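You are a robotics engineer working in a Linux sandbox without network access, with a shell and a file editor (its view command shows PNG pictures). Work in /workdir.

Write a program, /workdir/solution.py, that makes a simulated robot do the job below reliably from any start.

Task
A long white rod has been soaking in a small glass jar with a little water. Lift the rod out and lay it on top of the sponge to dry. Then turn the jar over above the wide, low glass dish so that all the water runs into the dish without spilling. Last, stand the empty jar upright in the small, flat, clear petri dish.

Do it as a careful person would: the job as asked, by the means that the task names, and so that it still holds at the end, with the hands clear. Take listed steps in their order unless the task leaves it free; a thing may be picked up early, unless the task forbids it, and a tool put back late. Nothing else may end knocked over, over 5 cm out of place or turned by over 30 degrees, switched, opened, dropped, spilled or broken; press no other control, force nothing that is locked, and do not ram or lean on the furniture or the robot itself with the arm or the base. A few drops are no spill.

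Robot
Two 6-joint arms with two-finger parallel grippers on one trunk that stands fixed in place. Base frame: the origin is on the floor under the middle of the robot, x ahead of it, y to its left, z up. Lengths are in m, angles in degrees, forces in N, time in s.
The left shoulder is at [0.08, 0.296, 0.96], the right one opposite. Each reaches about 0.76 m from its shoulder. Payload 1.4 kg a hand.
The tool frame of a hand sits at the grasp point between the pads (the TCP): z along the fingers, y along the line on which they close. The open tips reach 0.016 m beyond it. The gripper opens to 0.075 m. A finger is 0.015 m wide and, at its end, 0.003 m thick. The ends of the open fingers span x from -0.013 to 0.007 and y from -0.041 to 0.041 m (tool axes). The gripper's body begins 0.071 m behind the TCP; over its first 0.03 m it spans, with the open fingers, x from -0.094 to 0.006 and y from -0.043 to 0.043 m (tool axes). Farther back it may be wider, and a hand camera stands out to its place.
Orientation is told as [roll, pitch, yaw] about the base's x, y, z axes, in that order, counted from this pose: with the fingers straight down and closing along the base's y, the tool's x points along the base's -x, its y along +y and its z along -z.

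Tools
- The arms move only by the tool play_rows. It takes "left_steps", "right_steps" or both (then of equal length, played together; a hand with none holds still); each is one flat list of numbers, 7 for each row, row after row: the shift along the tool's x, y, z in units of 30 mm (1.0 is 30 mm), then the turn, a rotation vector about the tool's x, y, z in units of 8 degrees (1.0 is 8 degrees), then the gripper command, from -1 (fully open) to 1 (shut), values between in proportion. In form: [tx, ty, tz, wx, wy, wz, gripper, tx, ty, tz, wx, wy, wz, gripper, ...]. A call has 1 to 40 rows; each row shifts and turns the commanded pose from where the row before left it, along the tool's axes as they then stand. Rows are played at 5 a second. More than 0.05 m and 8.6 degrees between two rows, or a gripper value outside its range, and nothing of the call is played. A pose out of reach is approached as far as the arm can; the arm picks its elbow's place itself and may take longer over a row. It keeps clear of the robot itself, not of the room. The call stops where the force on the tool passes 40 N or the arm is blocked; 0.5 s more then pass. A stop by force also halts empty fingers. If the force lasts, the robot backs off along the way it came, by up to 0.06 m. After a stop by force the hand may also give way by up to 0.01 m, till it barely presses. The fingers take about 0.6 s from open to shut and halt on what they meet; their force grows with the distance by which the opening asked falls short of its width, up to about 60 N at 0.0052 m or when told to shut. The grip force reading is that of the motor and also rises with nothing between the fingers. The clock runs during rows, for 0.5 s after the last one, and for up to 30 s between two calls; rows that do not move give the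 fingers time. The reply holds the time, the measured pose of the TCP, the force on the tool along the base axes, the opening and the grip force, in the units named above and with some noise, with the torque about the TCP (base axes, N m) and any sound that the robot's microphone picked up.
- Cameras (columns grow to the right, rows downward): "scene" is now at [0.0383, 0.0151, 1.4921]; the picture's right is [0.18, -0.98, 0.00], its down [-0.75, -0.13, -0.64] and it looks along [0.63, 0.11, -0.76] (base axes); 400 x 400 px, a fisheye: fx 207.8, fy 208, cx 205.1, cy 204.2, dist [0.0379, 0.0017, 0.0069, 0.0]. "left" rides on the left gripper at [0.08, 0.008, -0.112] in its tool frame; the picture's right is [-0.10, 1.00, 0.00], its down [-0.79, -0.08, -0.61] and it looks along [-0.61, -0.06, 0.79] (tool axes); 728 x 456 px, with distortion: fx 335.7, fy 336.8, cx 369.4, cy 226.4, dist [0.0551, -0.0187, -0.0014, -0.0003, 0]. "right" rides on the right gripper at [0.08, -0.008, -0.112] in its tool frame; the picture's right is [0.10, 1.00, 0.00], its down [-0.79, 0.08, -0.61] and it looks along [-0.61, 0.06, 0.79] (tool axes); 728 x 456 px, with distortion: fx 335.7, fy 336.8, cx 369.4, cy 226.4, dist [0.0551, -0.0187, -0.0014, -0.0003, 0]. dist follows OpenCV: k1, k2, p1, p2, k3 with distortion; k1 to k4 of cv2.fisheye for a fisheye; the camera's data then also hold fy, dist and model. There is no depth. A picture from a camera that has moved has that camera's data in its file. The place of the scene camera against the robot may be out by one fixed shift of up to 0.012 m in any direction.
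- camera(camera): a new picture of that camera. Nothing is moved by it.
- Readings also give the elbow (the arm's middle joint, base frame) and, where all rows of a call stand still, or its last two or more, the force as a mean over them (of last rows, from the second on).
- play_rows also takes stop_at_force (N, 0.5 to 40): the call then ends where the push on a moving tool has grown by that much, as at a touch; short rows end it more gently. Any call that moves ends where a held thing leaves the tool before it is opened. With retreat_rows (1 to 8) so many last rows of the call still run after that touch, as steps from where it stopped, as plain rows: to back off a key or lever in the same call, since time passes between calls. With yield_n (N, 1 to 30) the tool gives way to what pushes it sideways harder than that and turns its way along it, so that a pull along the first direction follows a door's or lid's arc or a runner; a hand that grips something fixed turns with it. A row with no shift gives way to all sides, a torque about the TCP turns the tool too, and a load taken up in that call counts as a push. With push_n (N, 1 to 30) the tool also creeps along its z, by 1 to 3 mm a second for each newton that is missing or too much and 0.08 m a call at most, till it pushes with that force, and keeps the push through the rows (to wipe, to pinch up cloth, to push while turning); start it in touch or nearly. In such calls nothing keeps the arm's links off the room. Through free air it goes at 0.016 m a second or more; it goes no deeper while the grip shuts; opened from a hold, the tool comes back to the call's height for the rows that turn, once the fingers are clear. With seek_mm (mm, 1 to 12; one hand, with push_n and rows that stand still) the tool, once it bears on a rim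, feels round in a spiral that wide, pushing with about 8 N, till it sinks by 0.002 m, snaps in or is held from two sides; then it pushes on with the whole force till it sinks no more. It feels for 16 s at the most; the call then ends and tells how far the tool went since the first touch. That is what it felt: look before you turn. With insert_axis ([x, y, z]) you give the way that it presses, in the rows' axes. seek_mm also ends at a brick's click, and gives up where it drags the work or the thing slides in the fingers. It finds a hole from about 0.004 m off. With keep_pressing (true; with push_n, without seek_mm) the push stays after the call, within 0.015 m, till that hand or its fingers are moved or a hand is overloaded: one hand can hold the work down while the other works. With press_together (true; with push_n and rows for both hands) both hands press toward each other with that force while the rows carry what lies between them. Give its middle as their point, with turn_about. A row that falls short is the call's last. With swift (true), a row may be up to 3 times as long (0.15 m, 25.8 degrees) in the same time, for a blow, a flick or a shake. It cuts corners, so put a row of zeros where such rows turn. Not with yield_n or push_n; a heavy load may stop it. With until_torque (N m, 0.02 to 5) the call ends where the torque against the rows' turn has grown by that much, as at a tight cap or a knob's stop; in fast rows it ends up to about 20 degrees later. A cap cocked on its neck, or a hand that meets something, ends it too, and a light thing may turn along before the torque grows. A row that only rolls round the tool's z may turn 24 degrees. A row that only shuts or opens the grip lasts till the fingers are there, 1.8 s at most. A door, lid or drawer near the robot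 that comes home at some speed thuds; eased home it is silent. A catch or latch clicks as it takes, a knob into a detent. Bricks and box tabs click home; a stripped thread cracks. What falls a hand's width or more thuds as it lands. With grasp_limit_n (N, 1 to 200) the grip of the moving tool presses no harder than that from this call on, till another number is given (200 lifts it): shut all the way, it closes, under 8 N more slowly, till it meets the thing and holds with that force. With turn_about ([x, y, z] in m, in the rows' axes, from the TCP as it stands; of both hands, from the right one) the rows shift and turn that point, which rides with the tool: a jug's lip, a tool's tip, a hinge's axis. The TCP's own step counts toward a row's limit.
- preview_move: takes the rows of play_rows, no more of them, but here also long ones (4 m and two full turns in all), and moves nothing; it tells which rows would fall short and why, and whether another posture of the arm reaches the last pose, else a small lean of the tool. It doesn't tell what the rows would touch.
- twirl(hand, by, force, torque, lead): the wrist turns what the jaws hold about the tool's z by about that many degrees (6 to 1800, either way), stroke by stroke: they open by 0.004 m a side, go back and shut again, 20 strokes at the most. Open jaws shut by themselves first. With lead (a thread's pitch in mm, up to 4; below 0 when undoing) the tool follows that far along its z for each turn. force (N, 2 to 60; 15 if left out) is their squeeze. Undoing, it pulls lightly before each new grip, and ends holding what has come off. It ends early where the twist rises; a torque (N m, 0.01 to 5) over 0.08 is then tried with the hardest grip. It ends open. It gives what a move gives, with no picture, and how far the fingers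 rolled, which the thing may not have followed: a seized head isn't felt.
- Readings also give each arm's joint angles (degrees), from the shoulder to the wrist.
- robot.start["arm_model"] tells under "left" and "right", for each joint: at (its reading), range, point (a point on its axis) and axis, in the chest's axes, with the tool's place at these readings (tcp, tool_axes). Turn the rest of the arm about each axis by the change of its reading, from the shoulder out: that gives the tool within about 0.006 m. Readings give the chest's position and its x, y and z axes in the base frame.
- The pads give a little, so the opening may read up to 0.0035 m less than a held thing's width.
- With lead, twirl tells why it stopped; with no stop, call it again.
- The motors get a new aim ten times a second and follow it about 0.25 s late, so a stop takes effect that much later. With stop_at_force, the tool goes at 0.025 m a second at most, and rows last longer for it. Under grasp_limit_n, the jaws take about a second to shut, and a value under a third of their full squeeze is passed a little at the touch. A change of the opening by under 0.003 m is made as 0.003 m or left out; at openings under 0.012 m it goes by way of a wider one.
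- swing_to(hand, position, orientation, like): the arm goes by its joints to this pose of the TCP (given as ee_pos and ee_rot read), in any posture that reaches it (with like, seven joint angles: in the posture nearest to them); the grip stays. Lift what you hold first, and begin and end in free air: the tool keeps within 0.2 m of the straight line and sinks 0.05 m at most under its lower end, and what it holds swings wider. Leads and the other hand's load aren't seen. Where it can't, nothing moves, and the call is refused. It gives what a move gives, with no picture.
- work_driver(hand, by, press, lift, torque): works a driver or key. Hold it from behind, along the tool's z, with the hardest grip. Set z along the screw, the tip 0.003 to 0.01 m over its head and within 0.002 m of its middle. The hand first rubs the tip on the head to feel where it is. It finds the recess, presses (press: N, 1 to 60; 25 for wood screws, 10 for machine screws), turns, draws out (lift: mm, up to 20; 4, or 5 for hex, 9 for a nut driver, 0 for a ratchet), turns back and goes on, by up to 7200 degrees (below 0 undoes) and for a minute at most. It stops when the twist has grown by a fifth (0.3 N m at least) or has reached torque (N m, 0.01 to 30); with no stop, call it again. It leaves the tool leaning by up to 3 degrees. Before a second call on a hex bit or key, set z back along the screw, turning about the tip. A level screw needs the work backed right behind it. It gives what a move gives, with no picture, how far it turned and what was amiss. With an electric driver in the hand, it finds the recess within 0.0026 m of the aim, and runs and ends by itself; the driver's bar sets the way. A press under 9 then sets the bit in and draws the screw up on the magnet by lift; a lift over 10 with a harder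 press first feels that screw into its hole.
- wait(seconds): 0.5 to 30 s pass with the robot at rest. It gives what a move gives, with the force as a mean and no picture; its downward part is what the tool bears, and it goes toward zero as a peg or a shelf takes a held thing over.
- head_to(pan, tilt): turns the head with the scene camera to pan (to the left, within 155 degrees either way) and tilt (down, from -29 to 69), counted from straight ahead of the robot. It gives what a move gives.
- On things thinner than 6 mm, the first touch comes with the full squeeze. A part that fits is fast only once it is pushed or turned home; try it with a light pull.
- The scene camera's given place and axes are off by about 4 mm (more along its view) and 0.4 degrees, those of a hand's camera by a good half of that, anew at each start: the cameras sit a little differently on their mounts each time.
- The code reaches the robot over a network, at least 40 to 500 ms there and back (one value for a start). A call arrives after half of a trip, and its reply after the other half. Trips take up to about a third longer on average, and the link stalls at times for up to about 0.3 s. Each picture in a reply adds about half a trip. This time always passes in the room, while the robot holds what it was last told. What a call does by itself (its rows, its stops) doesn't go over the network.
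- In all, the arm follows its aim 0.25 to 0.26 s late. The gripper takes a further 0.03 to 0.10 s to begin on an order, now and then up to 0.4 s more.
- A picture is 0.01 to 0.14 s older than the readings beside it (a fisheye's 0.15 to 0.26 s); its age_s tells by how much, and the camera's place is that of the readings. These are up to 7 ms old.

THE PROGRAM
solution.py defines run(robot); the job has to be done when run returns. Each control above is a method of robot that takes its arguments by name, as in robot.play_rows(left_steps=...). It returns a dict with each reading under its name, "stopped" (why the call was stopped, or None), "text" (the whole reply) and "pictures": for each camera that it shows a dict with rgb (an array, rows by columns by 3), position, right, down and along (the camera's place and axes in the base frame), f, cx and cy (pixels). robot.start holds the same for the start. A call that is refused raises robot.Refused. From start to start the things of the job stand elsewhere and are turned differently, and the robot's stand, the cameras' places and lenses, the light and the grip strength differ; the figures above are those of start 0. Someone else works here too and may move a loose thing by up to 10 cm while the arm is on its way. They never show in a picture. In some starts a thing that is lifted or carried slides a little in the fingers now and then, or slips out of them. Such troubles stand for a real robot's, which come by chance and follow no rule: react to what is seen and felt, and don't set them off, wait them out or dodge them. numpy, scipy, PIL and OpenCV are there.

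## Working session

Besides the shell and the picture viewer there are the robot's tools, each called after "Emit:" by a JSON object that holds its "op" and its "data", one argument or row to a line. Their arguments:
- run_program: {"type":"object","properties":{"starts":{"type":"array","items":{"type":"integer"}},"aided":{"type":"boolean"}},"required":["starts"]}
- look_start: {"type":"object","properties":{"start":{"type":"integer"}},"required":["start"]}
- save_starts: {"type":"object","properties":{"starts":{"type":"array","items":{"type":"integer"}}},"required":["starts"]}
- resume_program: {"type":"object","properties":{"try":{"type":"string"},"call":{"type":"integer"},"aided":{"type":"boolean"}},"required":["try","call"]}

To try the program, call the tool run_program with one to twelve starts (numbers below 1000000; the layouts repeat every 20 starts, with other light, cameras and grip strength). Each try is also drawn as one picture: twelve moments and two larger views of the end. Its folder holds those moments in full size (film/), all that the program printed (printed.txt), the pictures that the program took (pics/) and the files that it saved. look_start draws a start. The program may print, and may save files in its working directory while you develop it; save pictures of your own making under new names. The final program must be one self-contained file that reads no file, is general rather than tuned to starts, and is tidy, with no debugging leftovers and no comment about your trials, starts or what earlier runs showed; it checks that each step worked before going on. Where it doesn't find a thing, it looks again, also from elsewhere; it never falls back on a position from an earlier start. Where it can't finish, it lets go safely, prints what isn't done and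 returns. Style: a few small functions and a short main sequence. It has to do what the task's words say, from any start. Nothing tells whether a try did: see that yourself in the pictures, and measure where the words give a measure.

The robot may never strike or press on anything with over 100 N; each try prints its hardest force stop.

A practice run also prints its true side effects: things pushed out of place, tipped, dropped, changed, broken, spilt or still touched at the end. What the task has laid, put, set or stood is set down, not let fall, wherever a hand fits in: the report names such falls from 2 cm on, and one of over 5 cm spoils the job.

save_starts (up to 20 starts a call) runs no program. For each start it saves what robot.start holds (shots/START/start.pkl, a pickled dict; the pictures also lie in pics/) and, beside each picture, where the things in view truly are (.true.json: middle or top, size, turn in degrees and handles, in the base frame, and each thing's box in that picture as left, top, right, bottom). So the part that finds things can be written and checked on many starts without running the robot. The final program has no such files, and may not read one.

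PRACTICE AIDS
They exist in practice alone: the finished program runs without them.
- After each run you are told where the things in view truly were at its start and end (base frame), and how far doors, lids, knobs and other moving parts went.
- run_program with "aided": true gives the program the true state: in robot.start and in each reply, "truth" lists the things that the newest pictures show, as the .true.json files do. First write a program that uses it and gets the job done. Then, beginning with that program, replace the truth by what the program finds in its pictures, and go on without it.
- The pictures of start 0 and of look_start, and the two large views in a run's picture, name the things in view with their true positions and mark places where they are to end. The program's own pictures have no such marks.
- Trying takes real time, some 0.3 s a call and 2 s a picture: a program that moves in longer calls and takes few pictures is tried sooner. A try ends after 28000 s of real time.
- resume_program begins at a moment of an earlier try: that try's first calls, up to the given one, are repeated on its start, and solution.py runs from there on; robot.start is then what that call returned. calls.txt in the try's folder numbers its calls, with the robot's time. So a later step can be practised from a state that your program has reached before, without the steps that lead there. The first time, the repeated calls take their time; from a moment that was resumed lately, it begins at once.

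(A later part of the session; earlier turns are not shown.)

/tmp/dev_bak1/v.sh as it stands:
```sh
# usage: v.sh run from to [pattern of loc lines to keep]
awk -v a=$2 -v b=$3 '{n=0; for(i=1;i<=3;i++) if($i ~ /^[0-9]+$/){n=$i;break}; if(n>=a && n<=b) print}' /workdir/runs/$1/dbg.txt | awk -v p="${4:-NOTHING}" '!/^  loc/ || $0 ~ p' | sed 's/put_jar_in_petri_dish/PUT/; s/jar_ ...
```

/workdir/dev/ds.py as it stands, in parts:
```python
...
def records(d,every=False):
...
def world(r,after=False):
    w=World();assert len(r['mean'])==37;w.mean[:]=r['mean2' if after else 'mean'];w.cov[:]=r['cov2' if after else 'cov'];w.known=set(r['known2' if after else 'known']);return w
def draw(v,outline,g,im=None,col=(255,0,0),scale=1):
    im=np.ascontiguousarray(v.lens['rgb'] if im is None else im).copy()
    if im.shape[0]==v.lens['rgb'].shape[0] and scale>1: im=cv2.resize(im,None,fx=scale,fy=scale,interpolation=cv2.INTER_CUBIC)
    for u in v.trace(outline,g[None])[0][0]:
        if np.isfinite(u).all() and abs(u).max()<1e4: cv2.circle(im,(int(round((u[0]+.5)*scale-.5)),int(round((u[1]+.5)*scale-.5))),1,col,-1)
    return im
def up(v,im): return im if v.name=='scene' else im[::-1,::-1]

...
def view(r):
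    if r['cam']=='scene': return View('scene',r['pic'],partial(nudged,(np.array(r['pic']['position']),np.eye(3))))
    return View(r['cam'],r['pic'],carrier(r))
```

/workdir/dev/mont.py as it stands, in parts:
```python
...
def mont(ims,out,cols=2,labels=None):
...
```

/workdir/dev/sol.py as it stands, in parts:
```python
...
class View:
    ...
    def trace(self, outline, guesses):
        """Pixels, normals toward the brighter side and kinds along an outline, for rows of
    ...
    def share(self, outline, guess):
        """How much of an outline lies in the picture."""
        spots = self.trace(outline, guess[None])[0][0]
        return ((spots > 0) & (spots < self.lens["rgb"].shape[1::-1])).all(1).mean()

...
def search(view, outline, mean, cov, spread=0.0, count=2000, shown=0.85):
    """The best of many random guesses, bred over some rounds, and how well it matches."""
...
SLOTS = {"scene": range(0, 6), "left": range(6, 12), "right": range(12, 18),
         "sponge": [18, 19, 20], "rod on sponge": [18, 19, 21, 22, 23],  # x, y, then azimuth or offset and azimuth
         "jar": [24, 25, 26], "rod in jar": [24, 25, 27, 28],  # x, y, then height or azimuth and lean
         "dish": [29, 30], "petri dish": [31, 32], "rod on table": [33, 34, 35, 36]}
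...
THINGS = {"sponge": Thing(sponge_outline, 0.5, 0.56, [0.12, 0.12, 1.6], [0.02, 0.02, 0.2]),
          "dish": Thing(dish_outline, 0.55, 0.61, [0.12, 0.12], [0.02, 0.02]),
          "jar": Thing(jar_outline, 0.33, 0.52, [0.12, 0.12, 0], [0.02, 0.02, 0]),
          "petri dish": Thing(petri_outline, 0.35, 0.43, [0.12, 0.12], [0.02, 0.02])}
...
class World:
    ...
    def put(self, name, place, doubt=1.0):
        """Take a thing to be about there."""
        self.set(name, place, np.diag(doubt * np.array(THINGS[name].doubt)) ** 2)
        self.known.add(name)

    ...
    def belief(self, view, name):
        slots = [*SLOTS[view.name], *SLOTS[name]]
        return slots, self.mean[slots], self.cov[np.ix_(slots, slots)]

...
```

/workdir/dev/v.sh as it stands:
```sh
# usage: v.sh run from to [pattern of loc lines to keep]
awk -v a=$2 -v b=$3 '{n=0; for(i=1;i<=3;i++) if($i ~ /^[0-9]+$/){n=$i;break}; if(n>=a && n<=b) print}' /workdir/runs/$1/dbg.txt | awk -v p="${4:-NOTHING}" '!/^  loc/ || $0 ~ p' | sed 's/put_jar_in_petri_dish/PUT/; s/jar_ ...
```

View /workdir/runs/032_start26/film.png

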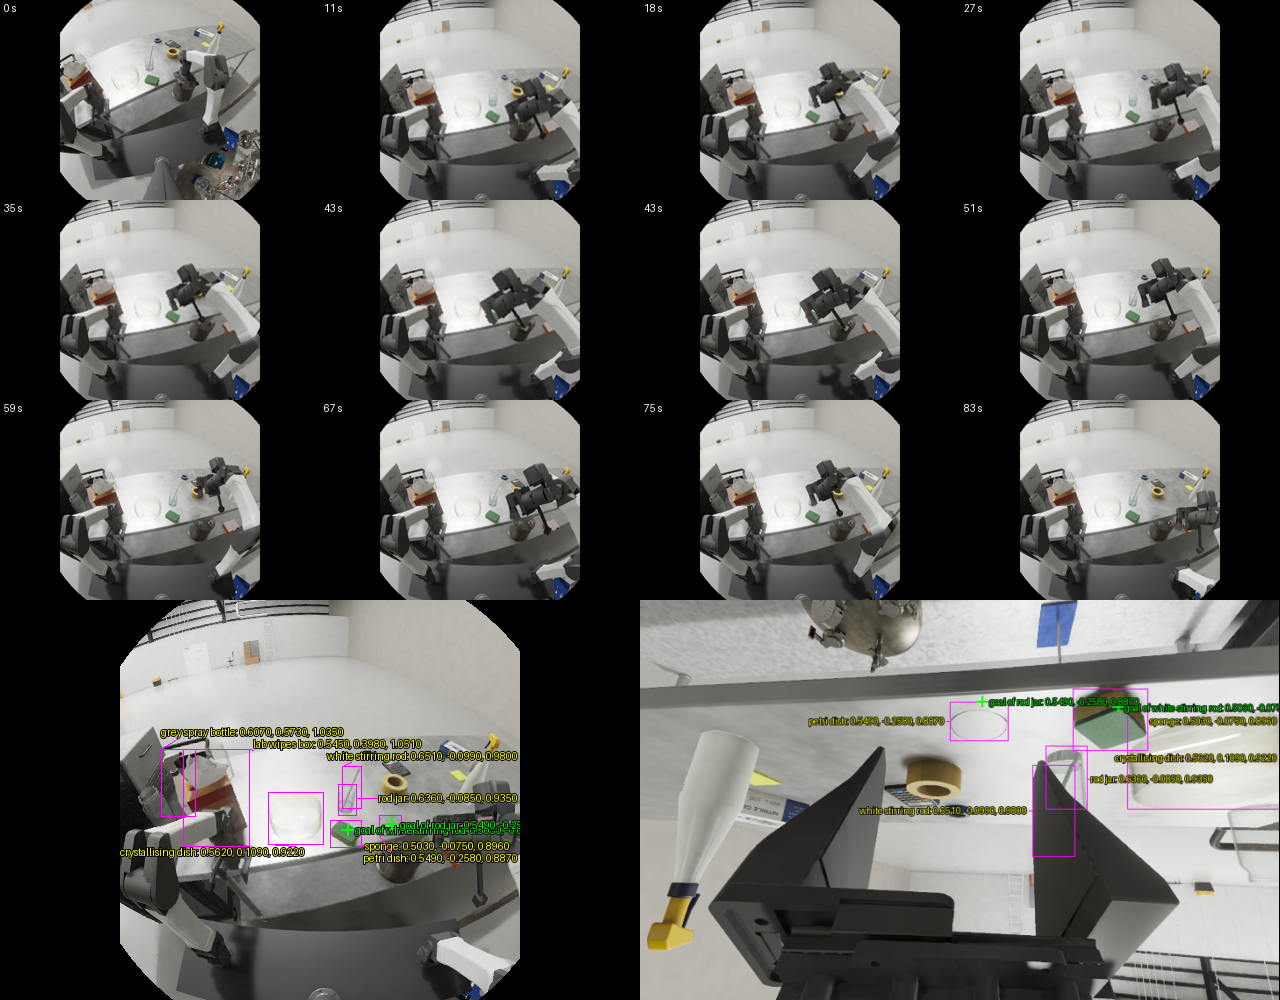

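```bash
cd /workdir/dev; cat pv.py; cat ds.py; cat mont.py; ls /workdir/runs/032_start26/pics | head -40
```

```text
"""pv.py run thing n...: crops of pictures with the believed outline after the look"""
import sys
from ds import *
from mont import mont
d='../runs/'+sys.argv[1];name=sys.argv[2];ns=list(map(int,sys.argv[3:]));ims=[];lab=[]
for r in records(d):
    if r['n'] in ns:
        v=view(r);w=world(r,True);g=w.belief(v,name)[1];o=THINGS[name][0]
        u=v.trace(o,g[None])[0][0];c=np.clip(u.mean(0),[160,130],[r['pic']['rgb'].shape[1]-160,r['pic']['rgb'].shape[0]-130]).astype(int)
        im=draw(v,o,g)[c[1]-130:c[1]+130,c[0]-160:c[0]+160];ims.append(up(v,im));lab.append(str(r['n']))
mont(ims,'/tmp/a.png',4,lab)
"""records: one per picture of the logged runs (new program)"""
import pickle,glob,re,numpy as np,sol
from sol import *
NM={'sponge':'sponge','jar':'rod jar','dish':'crystallising dish','petri dish':'petri dish','rod':'white stirring rod'}
def qof(r,side):
    axes=Rotation.from_euler("xyz",r[side+"_ee_rot"],degrees=True).as_matrix()@FINGERS_DOWN
    return joints(side,np.array(r[side+"_ee_pos"]),axes)
def records(d,every=False):
    st,L=pickle.load(open(d+'/log.pkl','rb'))
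    q={};gap={};T={}
    def note(r):
        for side in ('left','right'):
            if side+'_ee_pos' in r: q[side]=qof(r,side);gap[side]=r[side+'_finger_gap']
        for t in r.get('truth',[]):
            for k,n in NM.items():
                if t['name']==n: T[k]=t
    note(st);home=dict(q)
    for i,e in enumerate(L):
        note(e['reply'])
        if e['name']=='camera' or every:
            c=e['args'].get('camera'); nxt=L[min(i+1,len(L)-1)]
            yield dict(home=home,run=d,n=e['n'],name=e['name'],cam=c,pic=e['reply']['pictures'][c] if c else None,q=q.get(c),qs=dict(q),gap=dict(gap),stack=e['stack'],mean=e['mean'],cov=e['cov'],mean2=nxt['mean'],cov2=nxt['cov'],known=e['known'],known2=nxt['known'],holds=e['holds'],holds2=nxt['holds'],T=dict(T),reply=e['reply'])
def world(r,after=False):
    w=World();assert len(r['mean'])==37;w.mean[:]=r['mean2' if after else 'mean'];w.cov[:]=r['cov2' if after else 'cov'];w.known=set(r['known2' if after else 'known']);return w
def draw(v,outline,g,im=None,col=(255,0,0),scale=1):
    im=np.ascontiguousarray(v.lens['rgb'] if im is None else im).copy()
    if im.shape[0]==v.lens['rgb'].shape[0] and scale>1: im=cv2.resize(im,None,fx=scale,fy=scale,interpolation=cv2.INTER_CUBIC)
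    for u in v.trace(outline,g[None])[0][0]:
        if np.isfinite(u).all() and abs(u).max()<1e4: cv2.circle(im,(int(round((u[0]+.5)*scale-.5)),int(round((u[1]+.5)*scale-.5))),1,col,-1)
    return im
def up(v,im): return im if v.name=='scene' else im[::-1,::-1]

def carrier(r,side=None):
    side=side or r['cam'];q=r['qs'][side];h=r['home'][side]
    def f(e):
        p,a=tool_pose(side,q+e);return p+tool_pose(side,h)[0]-tool_pose(side,h+e)[0],a
    return f
def view(r):
    if r['cam']=='scene': return View('scene',r['pic'],partial(nudged,(np.array(r['pic']['position']),np.eye(3))))
    return View(r['cam'],r['pic'],carrier(r))
import sys,numpy as np,glob
from PIL import Image,ImageDraw
def mont(ims,out,cols=2,labels=None):
    h=max(i.shape[0] for i in ims);w=max(i.shape[1] for i in ims)
    rows=-(-len(ims)//cols);M=np.zeros((rows*h,cols*w,3),np.uint8)
    for k,i in enumerate(ims):
        if i.ndim==2:i=np.dstack([i]*3)
        M[k//cols*h:k//cols*h+i.shape[0],k%cols*w:k%cols*w+i.shape[1]]=i[...,:3]
    I=Image.fromarray(M);d=ImageDraw.Draw(I)
    if labels:
        for k,l in enumerate(labels): d.text((k%cols*w+3,k//cols*h+3),l,fill=(255,0,0))
    I.save(out)
if __name__=='__main__':
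    fs=sys.argv[3:]
    ims=[np.array(Image.open(f).convert('RGB')) for f in fs]
    ims=[i[::-1,::-1] if i.shape[1]==728 else i for i in ims]
    mont(ims,sys.argv[1],int(sys.argv[2]),[f.split('/')[-1] for f in fs])
000_left.json
000_left.png
000_right.json
000_right.png
000_scene.json
000_scene.png
002_scene.json
002_scene.png
005_scene.json
005_scene.png
006_right.json
006_right.png
009_scene.json
009_scene.png
010_right.json
010_right.png
013_scene.json
013_scene.png
014_right.json
014_right.png
017_scene.json
017_scene.png
018_right.json
018_right.png
021_scene.json
021_scene.png
022_right.json
022_right.png
025_scene.json
025_scene.png
026_right.json
026_right.png
029_scene.json
029_scene.png
030_right.json
030_right.png
033_scene.json
033_scene.png
034_right.json
034_right.png
```

```bash
cd /workdir/dev; cat > pp.py <<'EOF'
"""pp.py run thing x y n...: crops round a true place, raw, with the match of a near search"""
import sys
from ds import *
from mont import mont
d='../runs/'+sys.argv[1];name=sys.argv[2];xy=list(map(float,sys.argv[3].split(',')));ns=list(map(int,sys.argv[4:]));ims=[];lab=[]
for r in records(d):
    if r['n'] in ns:
        v=view(r);w=world(r,True);w.put(name,xy,.5);_,m,c=w.belief(v,name);o=THINGS[name][0]
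        g,s=search(v,o,m,c,shown=.85)
        u=v.trace(o,g[None])[0][0];c=np.clip(u.mean(0),[160,130],[r['pic']['rgb'].shape[1]-160,r['pic']['rgb'].shape[0]-130]).astype(int)
        im=v.lens['rgb'][c[1]-130:c[1]+130,c[0]-160:c[0]+160];ims.append(up(v,im));lab.append('%d %.2f'%(r['n'],s))
mont(ims,'/tmp/a.png',4,lab)
EOF
python3 pp.py 032_start26 "petri dish" 0.549,-0.258 5 8 11 14 17 20 23 26 29
```

```text
(no output)
```

View /tmp/a.png

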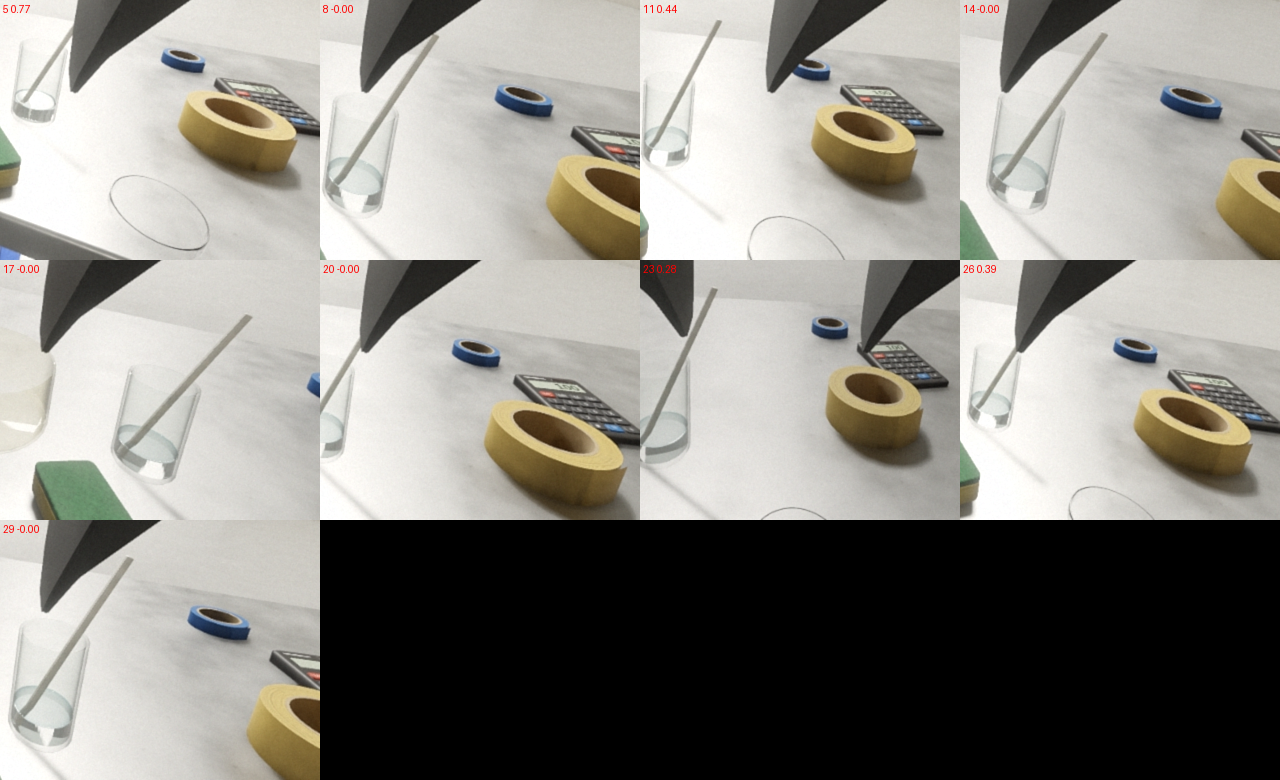

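```bash
cd /workdir/dev; sh v.sh 032_start17 0 62 "right|JUMP" | head -120
```

```text
== 1 0.0 
 loc 2 scene sponge JUMP [0.82] [ 0.529 -0.017 0.273] [-6. -9.]
 loc 2 scene dish JUMP [0.76] [0.558 0.243] [-4. -8.]
 loc 2 scene jar JUMP [0.67] [0.63 0.047 0. ] [ -6. -10.]
== 3 1.4 find>spot
 loc 5 right dish OK [0.81] [0.565 0.264] [ 3. 13.]
 loc 5 right jar OK [0.69] [ 0.644 0.066 -0. ] [8. 9.]
 loc 5 right sponge OK [0.79, 0.78] [ 0.539 -0.002 0.271] [4. 6.]
 loc 8 right sponge OK [0.85] [ 0.54 -0.003 0.272] [5. 5.]
 loc 8 right dish OK [0.78] [0.571 0.261] [ 9. 10.]
 loc 8 right jar OK [0.62] [0.647 0.062 0. ] [11. 5.]
 loc 8 right petri dish -- [0.4] [0. 0.] [-574. 164.]
 loc 11 right sponge OK [0.85] [ 0.541 -0.004 0.265] [6. 4.]
 loc 11 right dish OK [0.86] [0.572 0.26 ] [10. 9.]
 loc 11 right jar OK [0.67] [0.646 0.063 0. ] [10. 6.]
 loc 11 right petri dish -- [0.41] [0. 0.] [-574. 164.]
 loc 14 right sponge OK [0.84] [ 0.54 -0.004 0.266] [5. 4.]
 loc 14 right dish OK [0.83] [0.57 0.261] [ 8. 10.]
 loc 14 right jar OK [0.62] [0.645 0.063 0. ] [9. 6.]
 loc 14 right petri dish -- [0.38] [0. 0.] [-574. 164.]
 loc 17 right sponge OK [0.82] [ 0.54 -0.005 0.264] [5. 3.]
 loc 17 right dish OK [0.82] [0.572 0.259] [10. 8.]
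 loc 17 right jar OK [0.61] [ 0.645 0.06 -0. ] [9. 3.]
 loc 17 right petri dish -- [0.33] [0. 0.] [-574. 164.]
 loc 20 right sponge OK [0.85] [ 0.54 -0.006 0.261] [5. 2.]
 loc 20 right dish OK [0.81] [0.572 0.258] [10. 7.]
 loc 20 right jar OK [0.59] [ 0.645 0.06 -0. ] [9. 3.]
 loc 20 right petri dish JUMP [0.43] [ 0.575 -0.163] [1. 1.]
 loc 23 right sponge -- [0.17] [ 0.54 -0.006 0.258] [5. 2.]
 loc 23 right dish -- [-0.0] [0.572 0.258] [10. 7.]
 loc 23 right jar OK [0.41] [ 0.645 0.06 -0. ] [9. 3.]
 loc 23 right petri dish OK [0.43, 0.43] [ 0.575 -0.164] [ 1. -0.]
 loc 26 right sponge -- [-0.0] [ 0.539 -0.007 0.259] [4. 1.]
 loc 26 right jar OK [0.68] [0.643 0.059 0. ] [7. 2.]
 loc 26 right petri dish -- [-0.0] [ 0.575 -0.164] [1. 0.]
 loc 26 right dish OK [0.84, 0.88] [0.571 0.258] [9. 7.]
 loc 29 right sponge OK [0.7] [ 0.539 -0.007 0.261] [4. 1.]
 loc 29 right dish OK [0.78] [0.571 0.258] [9. 7.]
 loc 29 right petri dish -- [-0.0] [ 0.575 -0.164] [1. 0.]
 loc 29 right jar OK [0.65, 0.65] [ 0.644 0.059 -0. ] [8. 2.]
== 30 78.5 rod_is_drying>find_rod>spot
 loc 32 right sponge OK [0.68] [ 0.539 -0.007 0.262] [4. 1.]
 loc 32 right dish OK [0.79] [0.571 0.258] [9. 7.]
 loc 32 right jar OK [0.62] [0.643 0.059 0. ] [7. 2.]
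 loc 32 right petri dish -- [-0.0] [ 0.575 -0.164] [1. 0.]
 loc 32 right rod in jar JUMP [0.93] [ 0.643 0.059 -0.864 0.451] 
 loc 35 right sponge OK [0.86] [ 0.539 -0.007 0.262] [4. 1.]
 loc 35 right dish OK [0.81] [0.571 0.257] [9. 6.]
 loc 35 right jar OK [0.69] [0.643 0.059 0. ] [7. 2.]
 loc 35 right petri dish OK [0.47] [ 0.575 -0.164] [ 1. -0.]
 loc 35 right rod in jar OK [0.94, 0.94] [ 0.643 0.058 -0.874 0.45 ] 
== 36 92.4 dry_rod>take_rod
 settle 36 0 left [ 1.3 -2.3 2.1] q [ 26. 31. 86. -19. 0. 25.]
 loc 37 right sponge -- [-0.0] [ 0.538 -0.007 0.26 ] [3. 1.]
 loc 37 right dish -- [-0.0] [0.571 0.257] [9. 6.]
 loc 37 right jar OK [0.36] [0.643 0.058 0. ] [7. 1.]
 loc 37 right petri dish -- [-0.0] [ 0.575 -0.164] [ 1. -0.]
 loc 37 right rod in jar -- [0.26] [ 0.643 0.058 -0.875 0.45 ] 
== 38 100.8 dry_rod>take_rod>look_again>find>spot
 loc 40 right sponge -- [0.38] [ 0.539 -0.007 0.26 ] [4. 1.]
 loc 40 right dish OK [0.83] [0.571 0.257] [9. 6.]
 loc 40 right jar OK [0.64] [0.644 0.059 0. ] [8. 2.]
 loc 40 right petri dish -- [-0.0] [ 0.576 -0.164] [2. 0.]
 loc 40 right rod in jar OK [0.95, 0.95] [ 0.644 0.059 -0.846 0.455] 
== 41 106.4 dry_rod>take_rod>look_again
== 42 114.9 dry_rod>take_rod
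 settle 42 1 left [ 0.7 -0.2 0.8] q [ 25. 31. 86. -20. 3. 24.]
 settle 43 0 left [ 0.7 -0.2 0.8] q [ 25. 31. 86. -20. 3. 24.]
 loc 44 right sponge -- [-0.0] [ 0.539 -0.007 0.261] [4. 1.]
 loc 44 right dish -- [-0.0] [0.571 0.257] [9. 6.]
 loc 44 right jar OK [0.37] [0.644 0.059 0. ] [8. 2.]
 loc 44 right petri dish -- [-0.0] [ 0.576 -0.164] [2. 0.]
 loc 44 right rod in jar -- [0.21] [ 0.644 0.059 -0.847 0.455] 
== 45 119.4 dry_rod>take_rod>look_again>find>spot
 loc 47 right sponge -- [0.38] [ 0.539 -0.007 0.261] [4. 1.]
 loc 47 right dish OK [0.84] [0.572 0.257] [10. 6.]
 loc 47 right jar OK [0.62] [0.644 0.059 0. ] [8. 2.]
 loc 47 right petri dish -- [-0.0] [ 0.576 -0.164] [2. 0.]
 loc 47 right rod in jar OK [0.8, 0.83] [ 0.644 0.059 -0.836 0.456] 
== 48 125.0 dry_rod>take_rod>look_again
== 49 133.4 dry_rod>take_rod
 ~ 50 ring rod [0.656, 0.051, 0.979] tilt 26
 settle 50 2 left [-0.3 -0.2 1.6] q [ 25. 46. 63. -11. 3. 25.]
TROUBLE 53 the fingers missed the rod
== 54 143.9 rod_is_drying>find_rod>spot
 ~ 54 ring rod [0.657, 0.054, 0.979] tilt 27
 loc 57 right sponge OK [0.68] [ 0.54 -0.007 0.262] [5. 1.]
 loc 57 right dish OK [0.81] [0.572 0.257] [10. 6.]
 loc 57 right jar OK [0.67] [0.644 0.059 0. ] [8. 2.]
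 loc 57 right petri dish -- [-0.0] [ 0.577 -0.164] [3. 0.]
 loc 57 right rod in jar JUMP [0.24, 0.94] [ 0.644 0.059 -0.206 0.484] 
 loc 60 right sponge OK [0.85] [ 0.54 -0.007 0.263] [5. 1.]
 loc 60 right dish OK [0.84] [0.572 0.257] [10. 6.]
 loc 60 right jar OK [0.7] [0.644 0.059 0. ] [8. 2.]
 loc 60 right petri dish OK [0.48] [ 0.577 -0.164] [3. 0.]
 loc 60 right rod in jar OK [0.94, 0.94] [ 0.644 0.059 -0.207 0.484] 
TROUBLE 60 the rod can't be reached
== 61 159.0 park
== 62 167.6 rod_is_drying>find_rod>spot
```

```bash
cd /workdir/dev; cat > pf.py <<'EOF'
"""pf.py run thing[,thing] n...: whole pictures with the believed outlines after the look"""
import sys
from ds import *
from mont import mont
ims=[];lab=[];a=sys.argv[1:]
names=a[1].split(',');ns=list(map(int,a[2:]))
for r in records('../runs/'+a[0]):
    if r['n'] in ns:
        v=view(r);w=world(r,True);im=None
        for name,c in zip(names,[(255,0,0),(0,0,255),(0,200,0),(255,0,255)]): im=draw(v,THINGS[name][0],w.belief(v,name)[1],im,c)
        ims.append(up(v,im));lab.append(str(r['n']))
mont(ims,'/tmp/a.png',2,lab)
EOF
python3 pf.py 032_start17 "rod in jar,jar,petri dish" 35 37 44 11
```

```text
(no output)
```

View /tmp/a.png

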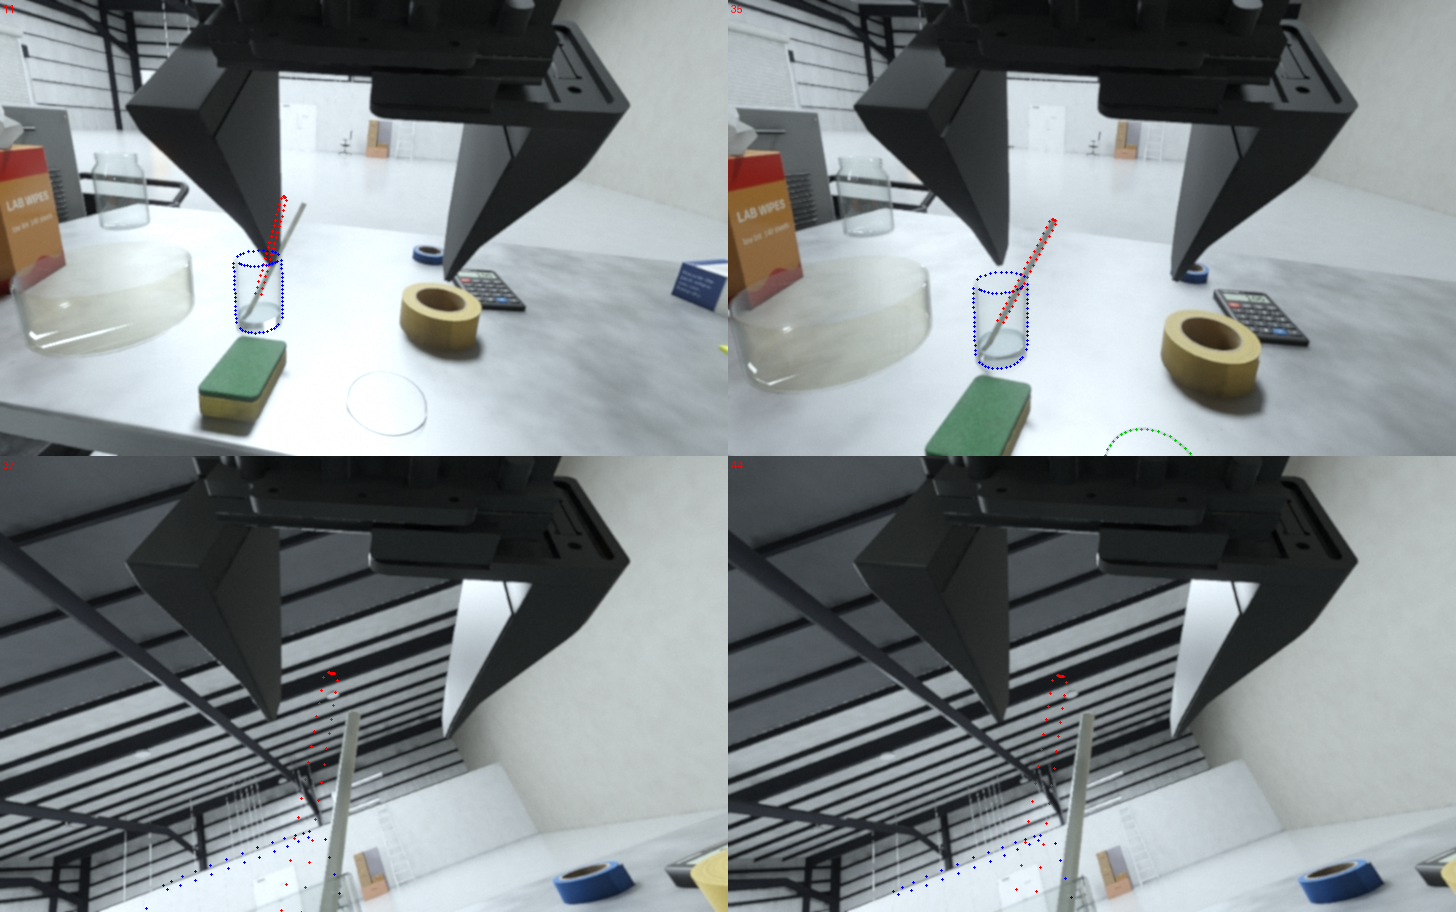

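```bash
cd /workdir/dev; cat > /tmp/x.py <<'EOF'
import sys; sys.path.insert(0,'/workdir/dev')
from ds import *
np.set_printoptions(precision=2,suppress=True,linewidth=170)
for run,ns in (('032_start17',(35,37,40,44)),('032_start23',range(20,42))):
  for r in records('/workdir/runs/'+run):
    if r['n'] in ns and r['cam']!='scene':
        v=view(r);w=world(r);w2=world(r,True)
        print(run,r['n'],r['stack'][-3:],np.degrees(w[r['cam']]),np.degrees(w2[r['cam']]),'sd',np.degrees(np.sqrt(np.diag(w.cov)[SLOTS[r['cam']]])))
        for name in ('jar','rod in jar'):
            _,m,c=w.belief(v,name);o=THINGS[name][0]
            print('    ',name,'share %.2f'%v.share(o,m),'prior score',search(v,o,m,c,shown=.7)[1].round(2))
EOF
python3 /tmp/x.py; sh v.sh 032_start23 18 48 "right (jar|rod)|JUMP"
```

```text
032_start17 35 ['find_rod', 'rod_is_drying', 'achieve'] [ 0.26 -0.23 -0.95  0.71 -1.98  0.01] [ 0.26 -0.29 -1.08  0.67 -2.27  0.59] sd [0.66 0.46 0.97 0.69 0.42 0.43]
     jar share 1.00 prior score 0.69
     rod in jar share 1.00 prior score 0.95
032_start17 37 ['take_rod', 'dry_rod', 'achieve'] [ 0.26 -0.29 -1.08  0.67 -2.27  0.59] [ 0.25  0.56  0.58  3.12 -2.22  1.07] sd [0.9  0.86 1.33 1.35 1.25 1.26]
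     jar share 0.10 prior score 0.36
     rod in jar share 0.68 prior score 0.69
032_start17 40 ['take_rod', 'dry_rod', 'achieve'] [ 0.25  0.56  0.58  3.12 -2.22  1.07] [ 0.55  0.17 -0.18 -0.08 -2.87  0.55] sd [0.87 1.06 1.51 1.6  1.63 1.3 ]
     jar share 1.00 prior score 0.63
     rod in jar share 1.00 prior score 0.92
032_start17 44 ['take_rod', 'dry_rod', 'achieve'] [ 0.55  0.17 -0.18 -0.08 -2.87  0.55] [ 0.23  0.83  1.48  2.12 -2.76  1.3 ] sd [0.97 0.93 1.53 1.36 1.28 1.29]
     jar share 0.15 prior score 0.37
     rod in jar share 0.68 prior score 0.7
032_start23 20 ['find_rod', 'rod_is_drying', 'achieve'] [ 0.32  0.05 -0.39  0.05 -0.54 -0.79] [ 0.47  0.02 -0.3  -0.15 -0.78 -0.75] sd [0.64 0.51 0.86 0.62 0.4  0.43]
     jar share 1.00 prior score 0.66
     rod in jar share 1.00 prior score 0.16
032_start23 23 ['find_rod', 'rod_is_drying', 'achieve'] [ 0.47  0.02 -0.3  -0.15 -0.78 -0.75] [ 0.45  0.03 -0.36 -0.29 -0.6  -0.58] sd [0.65 0.53 0.86 0.64 0.44 0.47]
     jar share 1.00 prior score 0.69
     rod in jar share 1.00 prior score 0.96
032_start23 25 ['take_rod', 'dry_rod', 'achieve'] [ 0.45  0.03 -0.36 -0.29 -0.6  -0.58] [-0.36  1.03  1.41  2.21 -0.57 -1.05] sd [0.85 0.85 1.2  1.25 1.17 1.19]
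     jar share 0.15 prior score 0.35
     rod in jar share 0.68 prior score 0.75
032_start23 28 ['take_rod', 'dry_rod', 'achieve'] [-0.36  1.03  1.41  2.21 -0.57 -1.05] [ 0.    0.06 -0.14 -0.21 -0.45 -1.29] sd [0.82 1.   1.38 1.46 1.35 1.2 ]
     jar share 1.00 prior score 0.62
     rod in jar share 1.00 prior score 0.92
032_start23 32 ['take_rod', 'dry_rod', 'achieve'] [ 0.    0.06 -0.14 -0.21 -0.45 -1.29] [-0.41  0.85  1.43  2.08 -0.27 -1.37] sd [0.9  0.9  1.37 1.21 1.16 1.17]
     jar share 0.21 prior score 0.36
     rod in jar share 0.68 prior score 0.71
032_start23 35 ['take_rod', 'dry_rod', 'achieve'] [-0.41  0.85  1.43  2.08 -0.27 -1.37] [-0.11  0.22 -0.19 -0.26 -0.33 -1.39] sd [0.84 1.05 1.53 1.46 1.58 1.25]
     jar share 1.00 prior score 0.62
     rod in jar share 1.00 prior score 0.92
== 18 46.3 rod_is_drying>find_rod>spot
 loc 20 right jar OK [0.66] [ 0.674 0.018 -0. ] [ 2. -3.]
 loc 20 right rod in jar JUMP [0.97] [ 0.674 0.018 -0.797 0.461] 
 loc 23 right jar OK [0.68] [0.674 0.018 0. ] [ 2. -3.]
 loc 23 right rod in jar OK [0.96, 0.96] [ 0.674 0.018 -0.797 0.46 ] 
== 24 61.3 dry_rod>take_rod
 settle 24 0 left [-0.5 -1.1 0.4] q [ 21. 36. 77. -11. 2. 25.]
 loc 25 right jar OK [0.35] [0.675 0.019 0. ] [ 3. -2.]
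 loc 25 right rod in jar -- [0.24] [ 0.675 0.019 -0.798 0.46 ] 
== 26 70.6 dry_rod>take_rod>look_again>find>spot
 loc 28 right jar OK [0.64] [0.675 0.019 0. ] [ 3. -2.]
 loc 28 right rod in jar OK [0.96, 0.96] [ 0.675 0.02 -0.786 0.462] 
== 29 76.7 dry_rod>take_rod>look_again
== 30 85.6 dry_rod>take_rod
 settle 30 1 left [-0.1 0.1 -2.1] q [ 21. 36. 77. -12. 3. 25.]
 settle 31 0 left [-0.1 0.1 -2.1] q [ 21. 36. 77. -12. 3. 25.]
 loc 32 right jar OK [0.36] [0.675 0.02 0. ] [ 3. -1.]
 loc 32 right rod in jar -- [0.22] [ 0.675 0.02 -0.787 0.462] 
== 33 90.5 dry_rod>take_rod>look_again>find>spot
 loc 35 right jar OK [0.64] [0.675 0.02 0. ] [ 3. -1.]
 loc 35 right rod in jar OK [0.95, 0.95] [ 0.675 0.02 -0.777 0.463] 
== 36 96.3 dry_rod>take_rod>look_again
== 37 105.2 dry_rod>take_rod
 ~ 38 ring rod [0.692, 0.019, 0.979] tilt 26
 settle 38 1 left [-0.6 -0.3 2. ] q [21. 53. 49. -1. 3. 25.]
TROUBLE 40 the fingers missed the rod
== 41 114.1 rod_is_drying>find_rod>spot
 loc 44 right jar OK [0.65] [0.675 0.02 0. ] [ 3. -1.]
 loc 44 right rod in jar JUMP [0.16, 0.83] [ 0.675 0.02 -0.251 0.475] 
 loc 47 right jar OK [0.69] [0.675 0.02 0. ] [ 3. -1.]
 loc 47 right rod in jar OK [0.9, 0.9] [ 0.675 0.02 -0.249 0.478] 
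TROUBLE 47 the rod can't be reached
== 48 128.7 park
```

```bash
cd /workdir/dev; sh v.sh 032_start22 0 200 "zzz" | grep -n "dish" | head; echo; sh v.sh 032_start22 55 85 "dish" | grep -v petri | head -70
```

```text
30: ~ 62 ing dish [0.659, 0.173, 0.922] tilt 0
89: ~ 131 tri dish [0.726, -0.109, 0.887] tilt 0
94: ~ 133 tri dish [0.718, -0.113, 0.887] tilt 0
110: ~ 146 tri dish [0.72, -0.113, 0.887] tilt 0
113: ~ 148 tri dish [0.723, -0.112, 0.887] tilt 0
117: ~ 149 tri dish [0.727, -0.111, 0.887] tilt 0
119: ~ 150 tri dish [0.724, -0.112, 0.887] tilt 0

== 55 145.7 rod_is_drying>find_rod>spot
 loc 57 scene dish OK [0.82, 0.82] [0.585 0.158] [2. 2.]
 loc 58 right dish OK [0.86] [0.585 0.158] [2. 2.]
== 59 153.2 empty_jar>take_jar>find>spot
 loc 60 scene dish OK [0.81, 0.81] [0.585 0.157] [2. 1.]
 loc 61 right dish OK [0.85] [0.585 0.157] [2. 1.]
== 62 161.1 empty_jar>take_jar
 ~ 62 ing dish [0.659, 0.173, 0.922] tilt 0
 settle 62 1 left [-0.6 -1.5 2. ] q [27. 30. 78. 17. -1. -1.]
 loc 64 right dish -- [0.17] [0.585 0.157] [-74. -16.]
 settle 65 1 left [-0.1 -0.6 1.7] q [27. 38. 70. 16. -0. -1.]
 settle 66 0 left [-0.1 -0.6 1.7] q [27. 38. 70. 16. -0. -1.]
 loc 67 right dish -- [0.16] [0.585 0.158] [-74. -15.]
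 settle 68 0 left [0.2 0.1 2.4] q [27. 39. 69. 16. -1. -1.]
 settle 69 0 left [0.4 0.9 1.9] q [27. 50. 56. 18. -1. -1.]
 gauge 71 [0.81] None hold [ 3. -0.3 63.9] pitch 35.1 roll 0.2 jar at [ 0.64 -0.012 0.936] tilt 0.2
 ~ 73 rod jar [0.635, -0.015, 0.958] tilt 0
== 74 198.9 empty_jar>pour
 ~ 74 rod jar [0.52, 0.078, 1.117] tilt 5
 loc 75 scene dish JUMP [0.02, 0.65] [0.663 0.174] [4. 1.]
== 76 205.4 empty_jar>pour>look_again>find>spot
 ~ 76 rod jar [0.45, 0.013, 1.087] tilt 7
 loc 77 scene dish OK [0.68, 0.59] [0.663 0.174] [4. 1.]
 loc 78 right dish OK [0.57, 0.57] [0.661 0.173] [2. 0.]
== 79 210.0 empty_jar>pour>look_again
 ~ 79 rod jar [0.523, 0.08, 1.098] tilt 11
== 80 216.5 empty_jar>pour
 ~ 80 rod jar [0.634, 0.105, 1.054] tilt 46
 settle 80 0 left [-2.6 0.2 -3.7] q [ 39. 55. 32. 23. 1. -51.]
 ~ 81 rod jar [0.662, 0.133, 1.055] tilt 96
 ~ 82 rod jar [0.624, 0.153, 1.151] tilt 135
 ~ 84 rod jar [0.556, 0.108, 1.049] tilt 10
== 85 246.0 empty_jar>let_go>hover
 ~ 85 rod jar [0.636, -0.014, 0.987] tilt 6
 settle 85 1 left [-0.6 0.5 2. ] q [27. 54. 33. 37. -1. -1.]
```

```bash
cd /workdir/dev; sh v.sh 032_start2 60 140 "right jar|JUMP" | head -130
```

```text
== 60 164.5 empty_jar>take_jar
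 settle 60 0 left [0.3 1.6 1.8] q [26. 33. 72. 22. -0. -2.]
 loc 61 right jar OK [0.77] [ 0.644 -0.014 -0. ] [7. 2.]
 settle 62 3 left [ 0. 0.1 -2.1] q [26. 41. 64. 21. 1. -2.]
 settle 65 0 left [ 0. 0.1 -2.1] q [26. 41. 64. 21. 1. -2.]
 loc 66 right jar OK [0.83] [ 0.644 -0.014 0. ] [7. 2.]
 settle 67 2 left [0.9 0.4 1.8] q [26. 42. 63. 21. 1. -2.]
 settle 70 0 left [0.6 0.5 0.5] q [26. 54. 49. 24. 1. -2.]
 ~ 71 rod jar [0.639, -0.019, 0.935] tilt 0
 gauge 72 [0.82] None hold [ 2.8 1.6 64.1] pitch 36.7 roll 0.5 jar at [ 0.646 -0.015 0.934] tilt 0.5
 ~ 74 rod jar [0.638, -0.02, 0.958] tilt 0
== 75 209.8 empty_jar>pour
 ~ 75 rod jar [0.514, 0.071, 1.112] tilt 9
 ~ 77 rod jar [0.63, 0.105, 1.06] tilt 46
 settle 77 0 left [-0.9 2.4 -4.2] q [ 38. 59. 24. 27. 4. -52.]
 ~ 78 rod jar [0.655, 0.132, 1.054] tilt 94
 ~ 79 rod jar [0.62, 0.146, 1.143] tilt 136
 ~ 81 rod jar [0.55, 0.1, 1.06] tilt 14
== 82 248.0 empty_jar>let_go>hover
 ~ 82 rod jar [0.634, -0.017, 1.007] tilt 8
 ~ 83 rod jar [0.636, -0.018, 0.996] tilt 7
 ~ 84 rod jar [0.635, -0.018, 1.001] tilt 7
 settle 82 2 left [ 0.3 0.3 -2.5] q [26. 59. 23. 45. 2. -2.]
== 85 258.9 empty_jar>let_go>hover>lower>lower>m
 ~ 85 rod jar [0.637, -0.017, 0.987] tilt 7
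 ~ 86 rod jar [0.637, -0.019, 0.987] tilt 7
 ~ 87 rod jar [0.638, -0.019, 0.977] tilt 7
 ~ 88 rod jar [0.639, -0.018, 0.965] tilt 7
 ~ 90 rod jar [0.64, -0.018, 0.955] tilt 7
 lower 84 True [[1.5, -8.2], [-0.1, -1.9], [-0.0, -4.2], [0.6, -8.4], [0.4, -1.6], [-0.1, -3.5]] hold z 64.1
== 91 274.9 empty_jar>let_go>lower>lower>m
 ~ 91 rod jar [0.64, -0.018, 0.945] tilt 7
 ~ 92 rod jar [0.641, -0.017, 0.938] tilt 7
 lower 90 True [[0.4, -5.8], [1.8, -4.7], [2.4, 2.8]] hold z 64.1
== 94 283.0 empty_jar>let_go>set_down
 ~ 94 rod jar [0.645, -0.016, 0.939] tilt 9
 ~ 95 rod jar [0.643, -0.016, 0.939] tilt 8
 ~ 96 rod jar [0.648, -0.013, 0.935] tilt 0
== 98 293.9 IS_IN>find>spot
 loc 100 right jar OK [0.68] [ 0.652 -0.012 0. ] [4. 1.]
 loc 103 right jar OK [0.62, 0.64] [ 0.654 -0.011 0. ] [6. 2.]
== 104 305.1 PUT>take_jar>find>spot
 loc 106 right jar OK [0.59, 0.6] [ 0.654 -0.011 0. ] [6. 2.]
== 107 312.3 PUT>take_jar
 ~ 107 rod jar [0.578, -0.022, 0.935] tilt 0
 settle 107 1 left [ 0.4 -1.1 -1.9] q [ 33. 28. 86. 1. -20. 7.]
 loc 109 right jar -- [0.26] [ 0.654 -0.011 0. ] [76. 11.]
== 110 324.5 PUT>take_jar>look_again>find>spot
 loc 111 scene jar JUMP [0.21, 0.72] [ 0.58 -0.02 0. ] [2. 2.]
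 loc 112 right jar OK [0.55, 0.54] [ 0.583 -0.021 0. ] [5. 1.]
TROUBLE 112 the jar has moved
== 113 329.8 IS_IN>find>spot
 loc 115 right jar OK [0.68] [ 0.583 -0.021 0. ] [5. 1.]
 loc 118 right jar OK [0.58, 0.58] [ 0.583 -0.021 -0. ] [5. 1.]
== 119 345.8 PUT>take_jar>find>spot
 loc 121 right jar OK [0.63, 0.63] [ 0.583 -0.021 0. ] [5. 1.]
== 122 353.5 PUT>take_jar
 settle 122 0 left [0.4 0.1 1.3] q [ 28. 12. 109. -8. -1. -2.]
 loc 123 right jar OK [0.75] [ 0.583 -0.021 0. ] [5. 1.]
 settle 124 0 left [ 0.2 -0.7 1.9] q [ 28. 19. 103. -10. -1. -0.]
 settle 124 0 left [ 0.2 -0.7 1.9] q [ 28. 19. 103. -10. -1. -0.]
 loc 125 right jar OK [0.46] [ 0.583 -0.021 0. ] [5. 1.]
 settle 126 3 left [ 0.5 -0.3 0.8] q [ 28. 21. 103. -11. -1. -1.]
 settle 130 0 left [-0.2 -0.4 -0.6] q [ 28. 30. 93. -11. -1. -1.]
 ~ 131 rod jar [0.579, -0.025, 0.935] tilt 0
 gauge 132 [0.47] None hold [ 3.7 0. 88.4] pitch 23.5 roll 0.0 jar at [ 0.582 -0.021 0.935] tilt 0.1
 ~ 134 rod jar [0.578, -0.025, 0.952] tilt 1
== 135 391.0 PUT>stand_jar>find>spot
 ~ 135 ring rod [0.583, -0.15, 0.916] tilt 90
 ~ 135 rod jar [0.251, 0.043, 0.535] tilt 111
 ! 135 stopped in row 9 (right hand): the held thing left the tool; the commanded pose is now the measured one
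 ~ 136 rod jar [0.633, 0.571, 0.035] tilt 90
 ! 136 heard: thud, thud
TROUBLE 136 the right arm stopped: the jar slipped out
== 137 394.9 IS_IN>find>spot
 ~ 137 rod jar [0.823, 0.849, 0.033] tilt 90
 ~ 138 rod jar [0.829, 0.861, 0.032] tilt 90
```

```bash
cd /workdir/dev; sh v.sh 032_start3 64 135 "JUMP" | head -90
```

```text
== 65 181.6 empty_jar>take_jar>find>spot
TROUBLE 67 the jar can't be taken to its next place
== 68 189.6 park
== 69 200.0 empty_jar>take_jar>find>spot
== 72 205.6 empty_jar>take_jar
 settle 72 0 left [ 0.5 0.5 -0.7] q [-26. 33. 74. 13. 1. -2.]
 settle 74 4 left [-0.3 -0.2 0.4] q [-26. 42. 64. 14. 2. -2.]
 settle 78 0 left [-0.3 -0.2 0.4] q [-26. 42. 64. 14. 2. -2.]
 settle 80 1 left [-0.8 -0.4 2.1] q [-26. 43. 63. 14. 1. -2.]
 settle 82 2 left [-0.7 0.7 -1.9] q [-26. 56. 46. 18. 1. -2.]
 ~ 85 rod jar [0.672, 0.017, 0.935] tilt 0
 gauge 86 [0.51] None hold [ 3.3 0. 62.8] pitch 34.0 roll 0.0 jar at [0.675 0.019 0.935] tilt 0.1
 ~ 87 rod jar [0.671, 0.017, 0.937] tilt 0
 ~ 88 rod jar [0.671, 0.017, 0.961] tilt 0
== 89 250.6 empty_jar>pour
 ~ 89 rod jar [0.618, 0.211, 1.115] tilt 3
 ~ 91 rod jar [0.68, 0.159, 1.065] tilt 46
 settle 91 0 left [ 0.3 2.9 -7.1] q [-11. 30. 74. 3. 4. -52.]
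 ~ 92 rod jar [0.684, 0.167, 1.06] tilt 99
 ~ 93 rod jar [0.68, 0.191, 1.109] tilt 122
 ~ 95 rod jar [0.662, 0.204, 1.069] tilt 5
== 96 286.7 empty_jar>let_go>hover
 ~ 96 rod jar [0.647, 0.031, 0.961] tilt 6
 ! 96 stopped in row 25 (left hand): the force on the tool passed its limit at 40 N (the readings are from after the stop); the commanded po
 ~ 97 rod jar [0.646, 0.032, 0.948] tilt 8
TROUBLE 97 the left arm stopped: stopped in row 25 (left hand): the force on the tool passed its limit at 40 N (the readings are from after 
== 98 293.6 PUT>stand_jar>find>spot
 ~ 98 rod jar [0.441, -0.024, 1.103] tilt 16
TROUBLE 100 the petri dish can't be reached
== 101 300.5 let_go>hover
 ~ 101 rod jar [0.655, 0.021, 1.004] tilt 1
 settle 101 1 left [-0.3 -0.5 2.7] q [-26. 59. 24. 37. 0. -2.]
== 103 310.4 let_go>hover>lower>lower>m
 ~ 103 rod jar [0.66, 0.019, 0.994] tilt 1
 ~ 104 rod jar [0.663, 0.018, 0.972] tilt 1
 ~ 105 rod jar [0.665, 0.017, 0.974] tilt 1
 ~ 106 rod jar [0.666, 0.017, 0.959] tilt 1
 ~ 107 rod jar [0.668, 0.016, 0.965] tilt 1
 ~ 108 rod jar [0.67, 0.015, 0.957] tilt 1
 lower 102 True [[-0.5, -0.7], [0.6, -15.0], [0.2, -6.5], [-0.5, -14.5], [-0.3, -1.5], [0.1, -1.9]] hold z 62.8
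== 109 326.0 let_go>lower>lower>m
 ~ 109 rod jar [0.67, 0.015, 0.942] tilt 1
 ~ 110 rod jar [0.671, 0.015, 0.935] tilt 1
 ~ 111 rod jar [0.674, 0.013, 0.936] tilt 1
 lower 108 True [[0.1, -9.1], [0.4, -8.5], [3.9, -1.0]] hold z 62.8
== 112 333.9 let_go>set_down
 ~ 113 rod jar [0.671, 0.015, 0.935] tilt 0
== 116 344.8 IS_IN>find>spot
 loc 117 scene jar JUMP [0.11, 0.52] [0.53 0.043 0. ] [-141. 28.]
 loc 120 scene jar JUMP [0.32, 0.71] [0.672 0.015 0. ] [ 1. -0.]
== 122 357.1 PUT>take_jar>find>spot
TROUBLE 124 the jar can't be taken to its next place
== 125 365.5 park
== 126 376.7 IS_IN>find>spot
== 132 388.2 PUT>take_jar>find>spot
== 135 395.3 PUT>take_jar
 settle 135 1 left [-0.4 1. 4.2] q [26. 33. 74. 9. 2. 0.]
```

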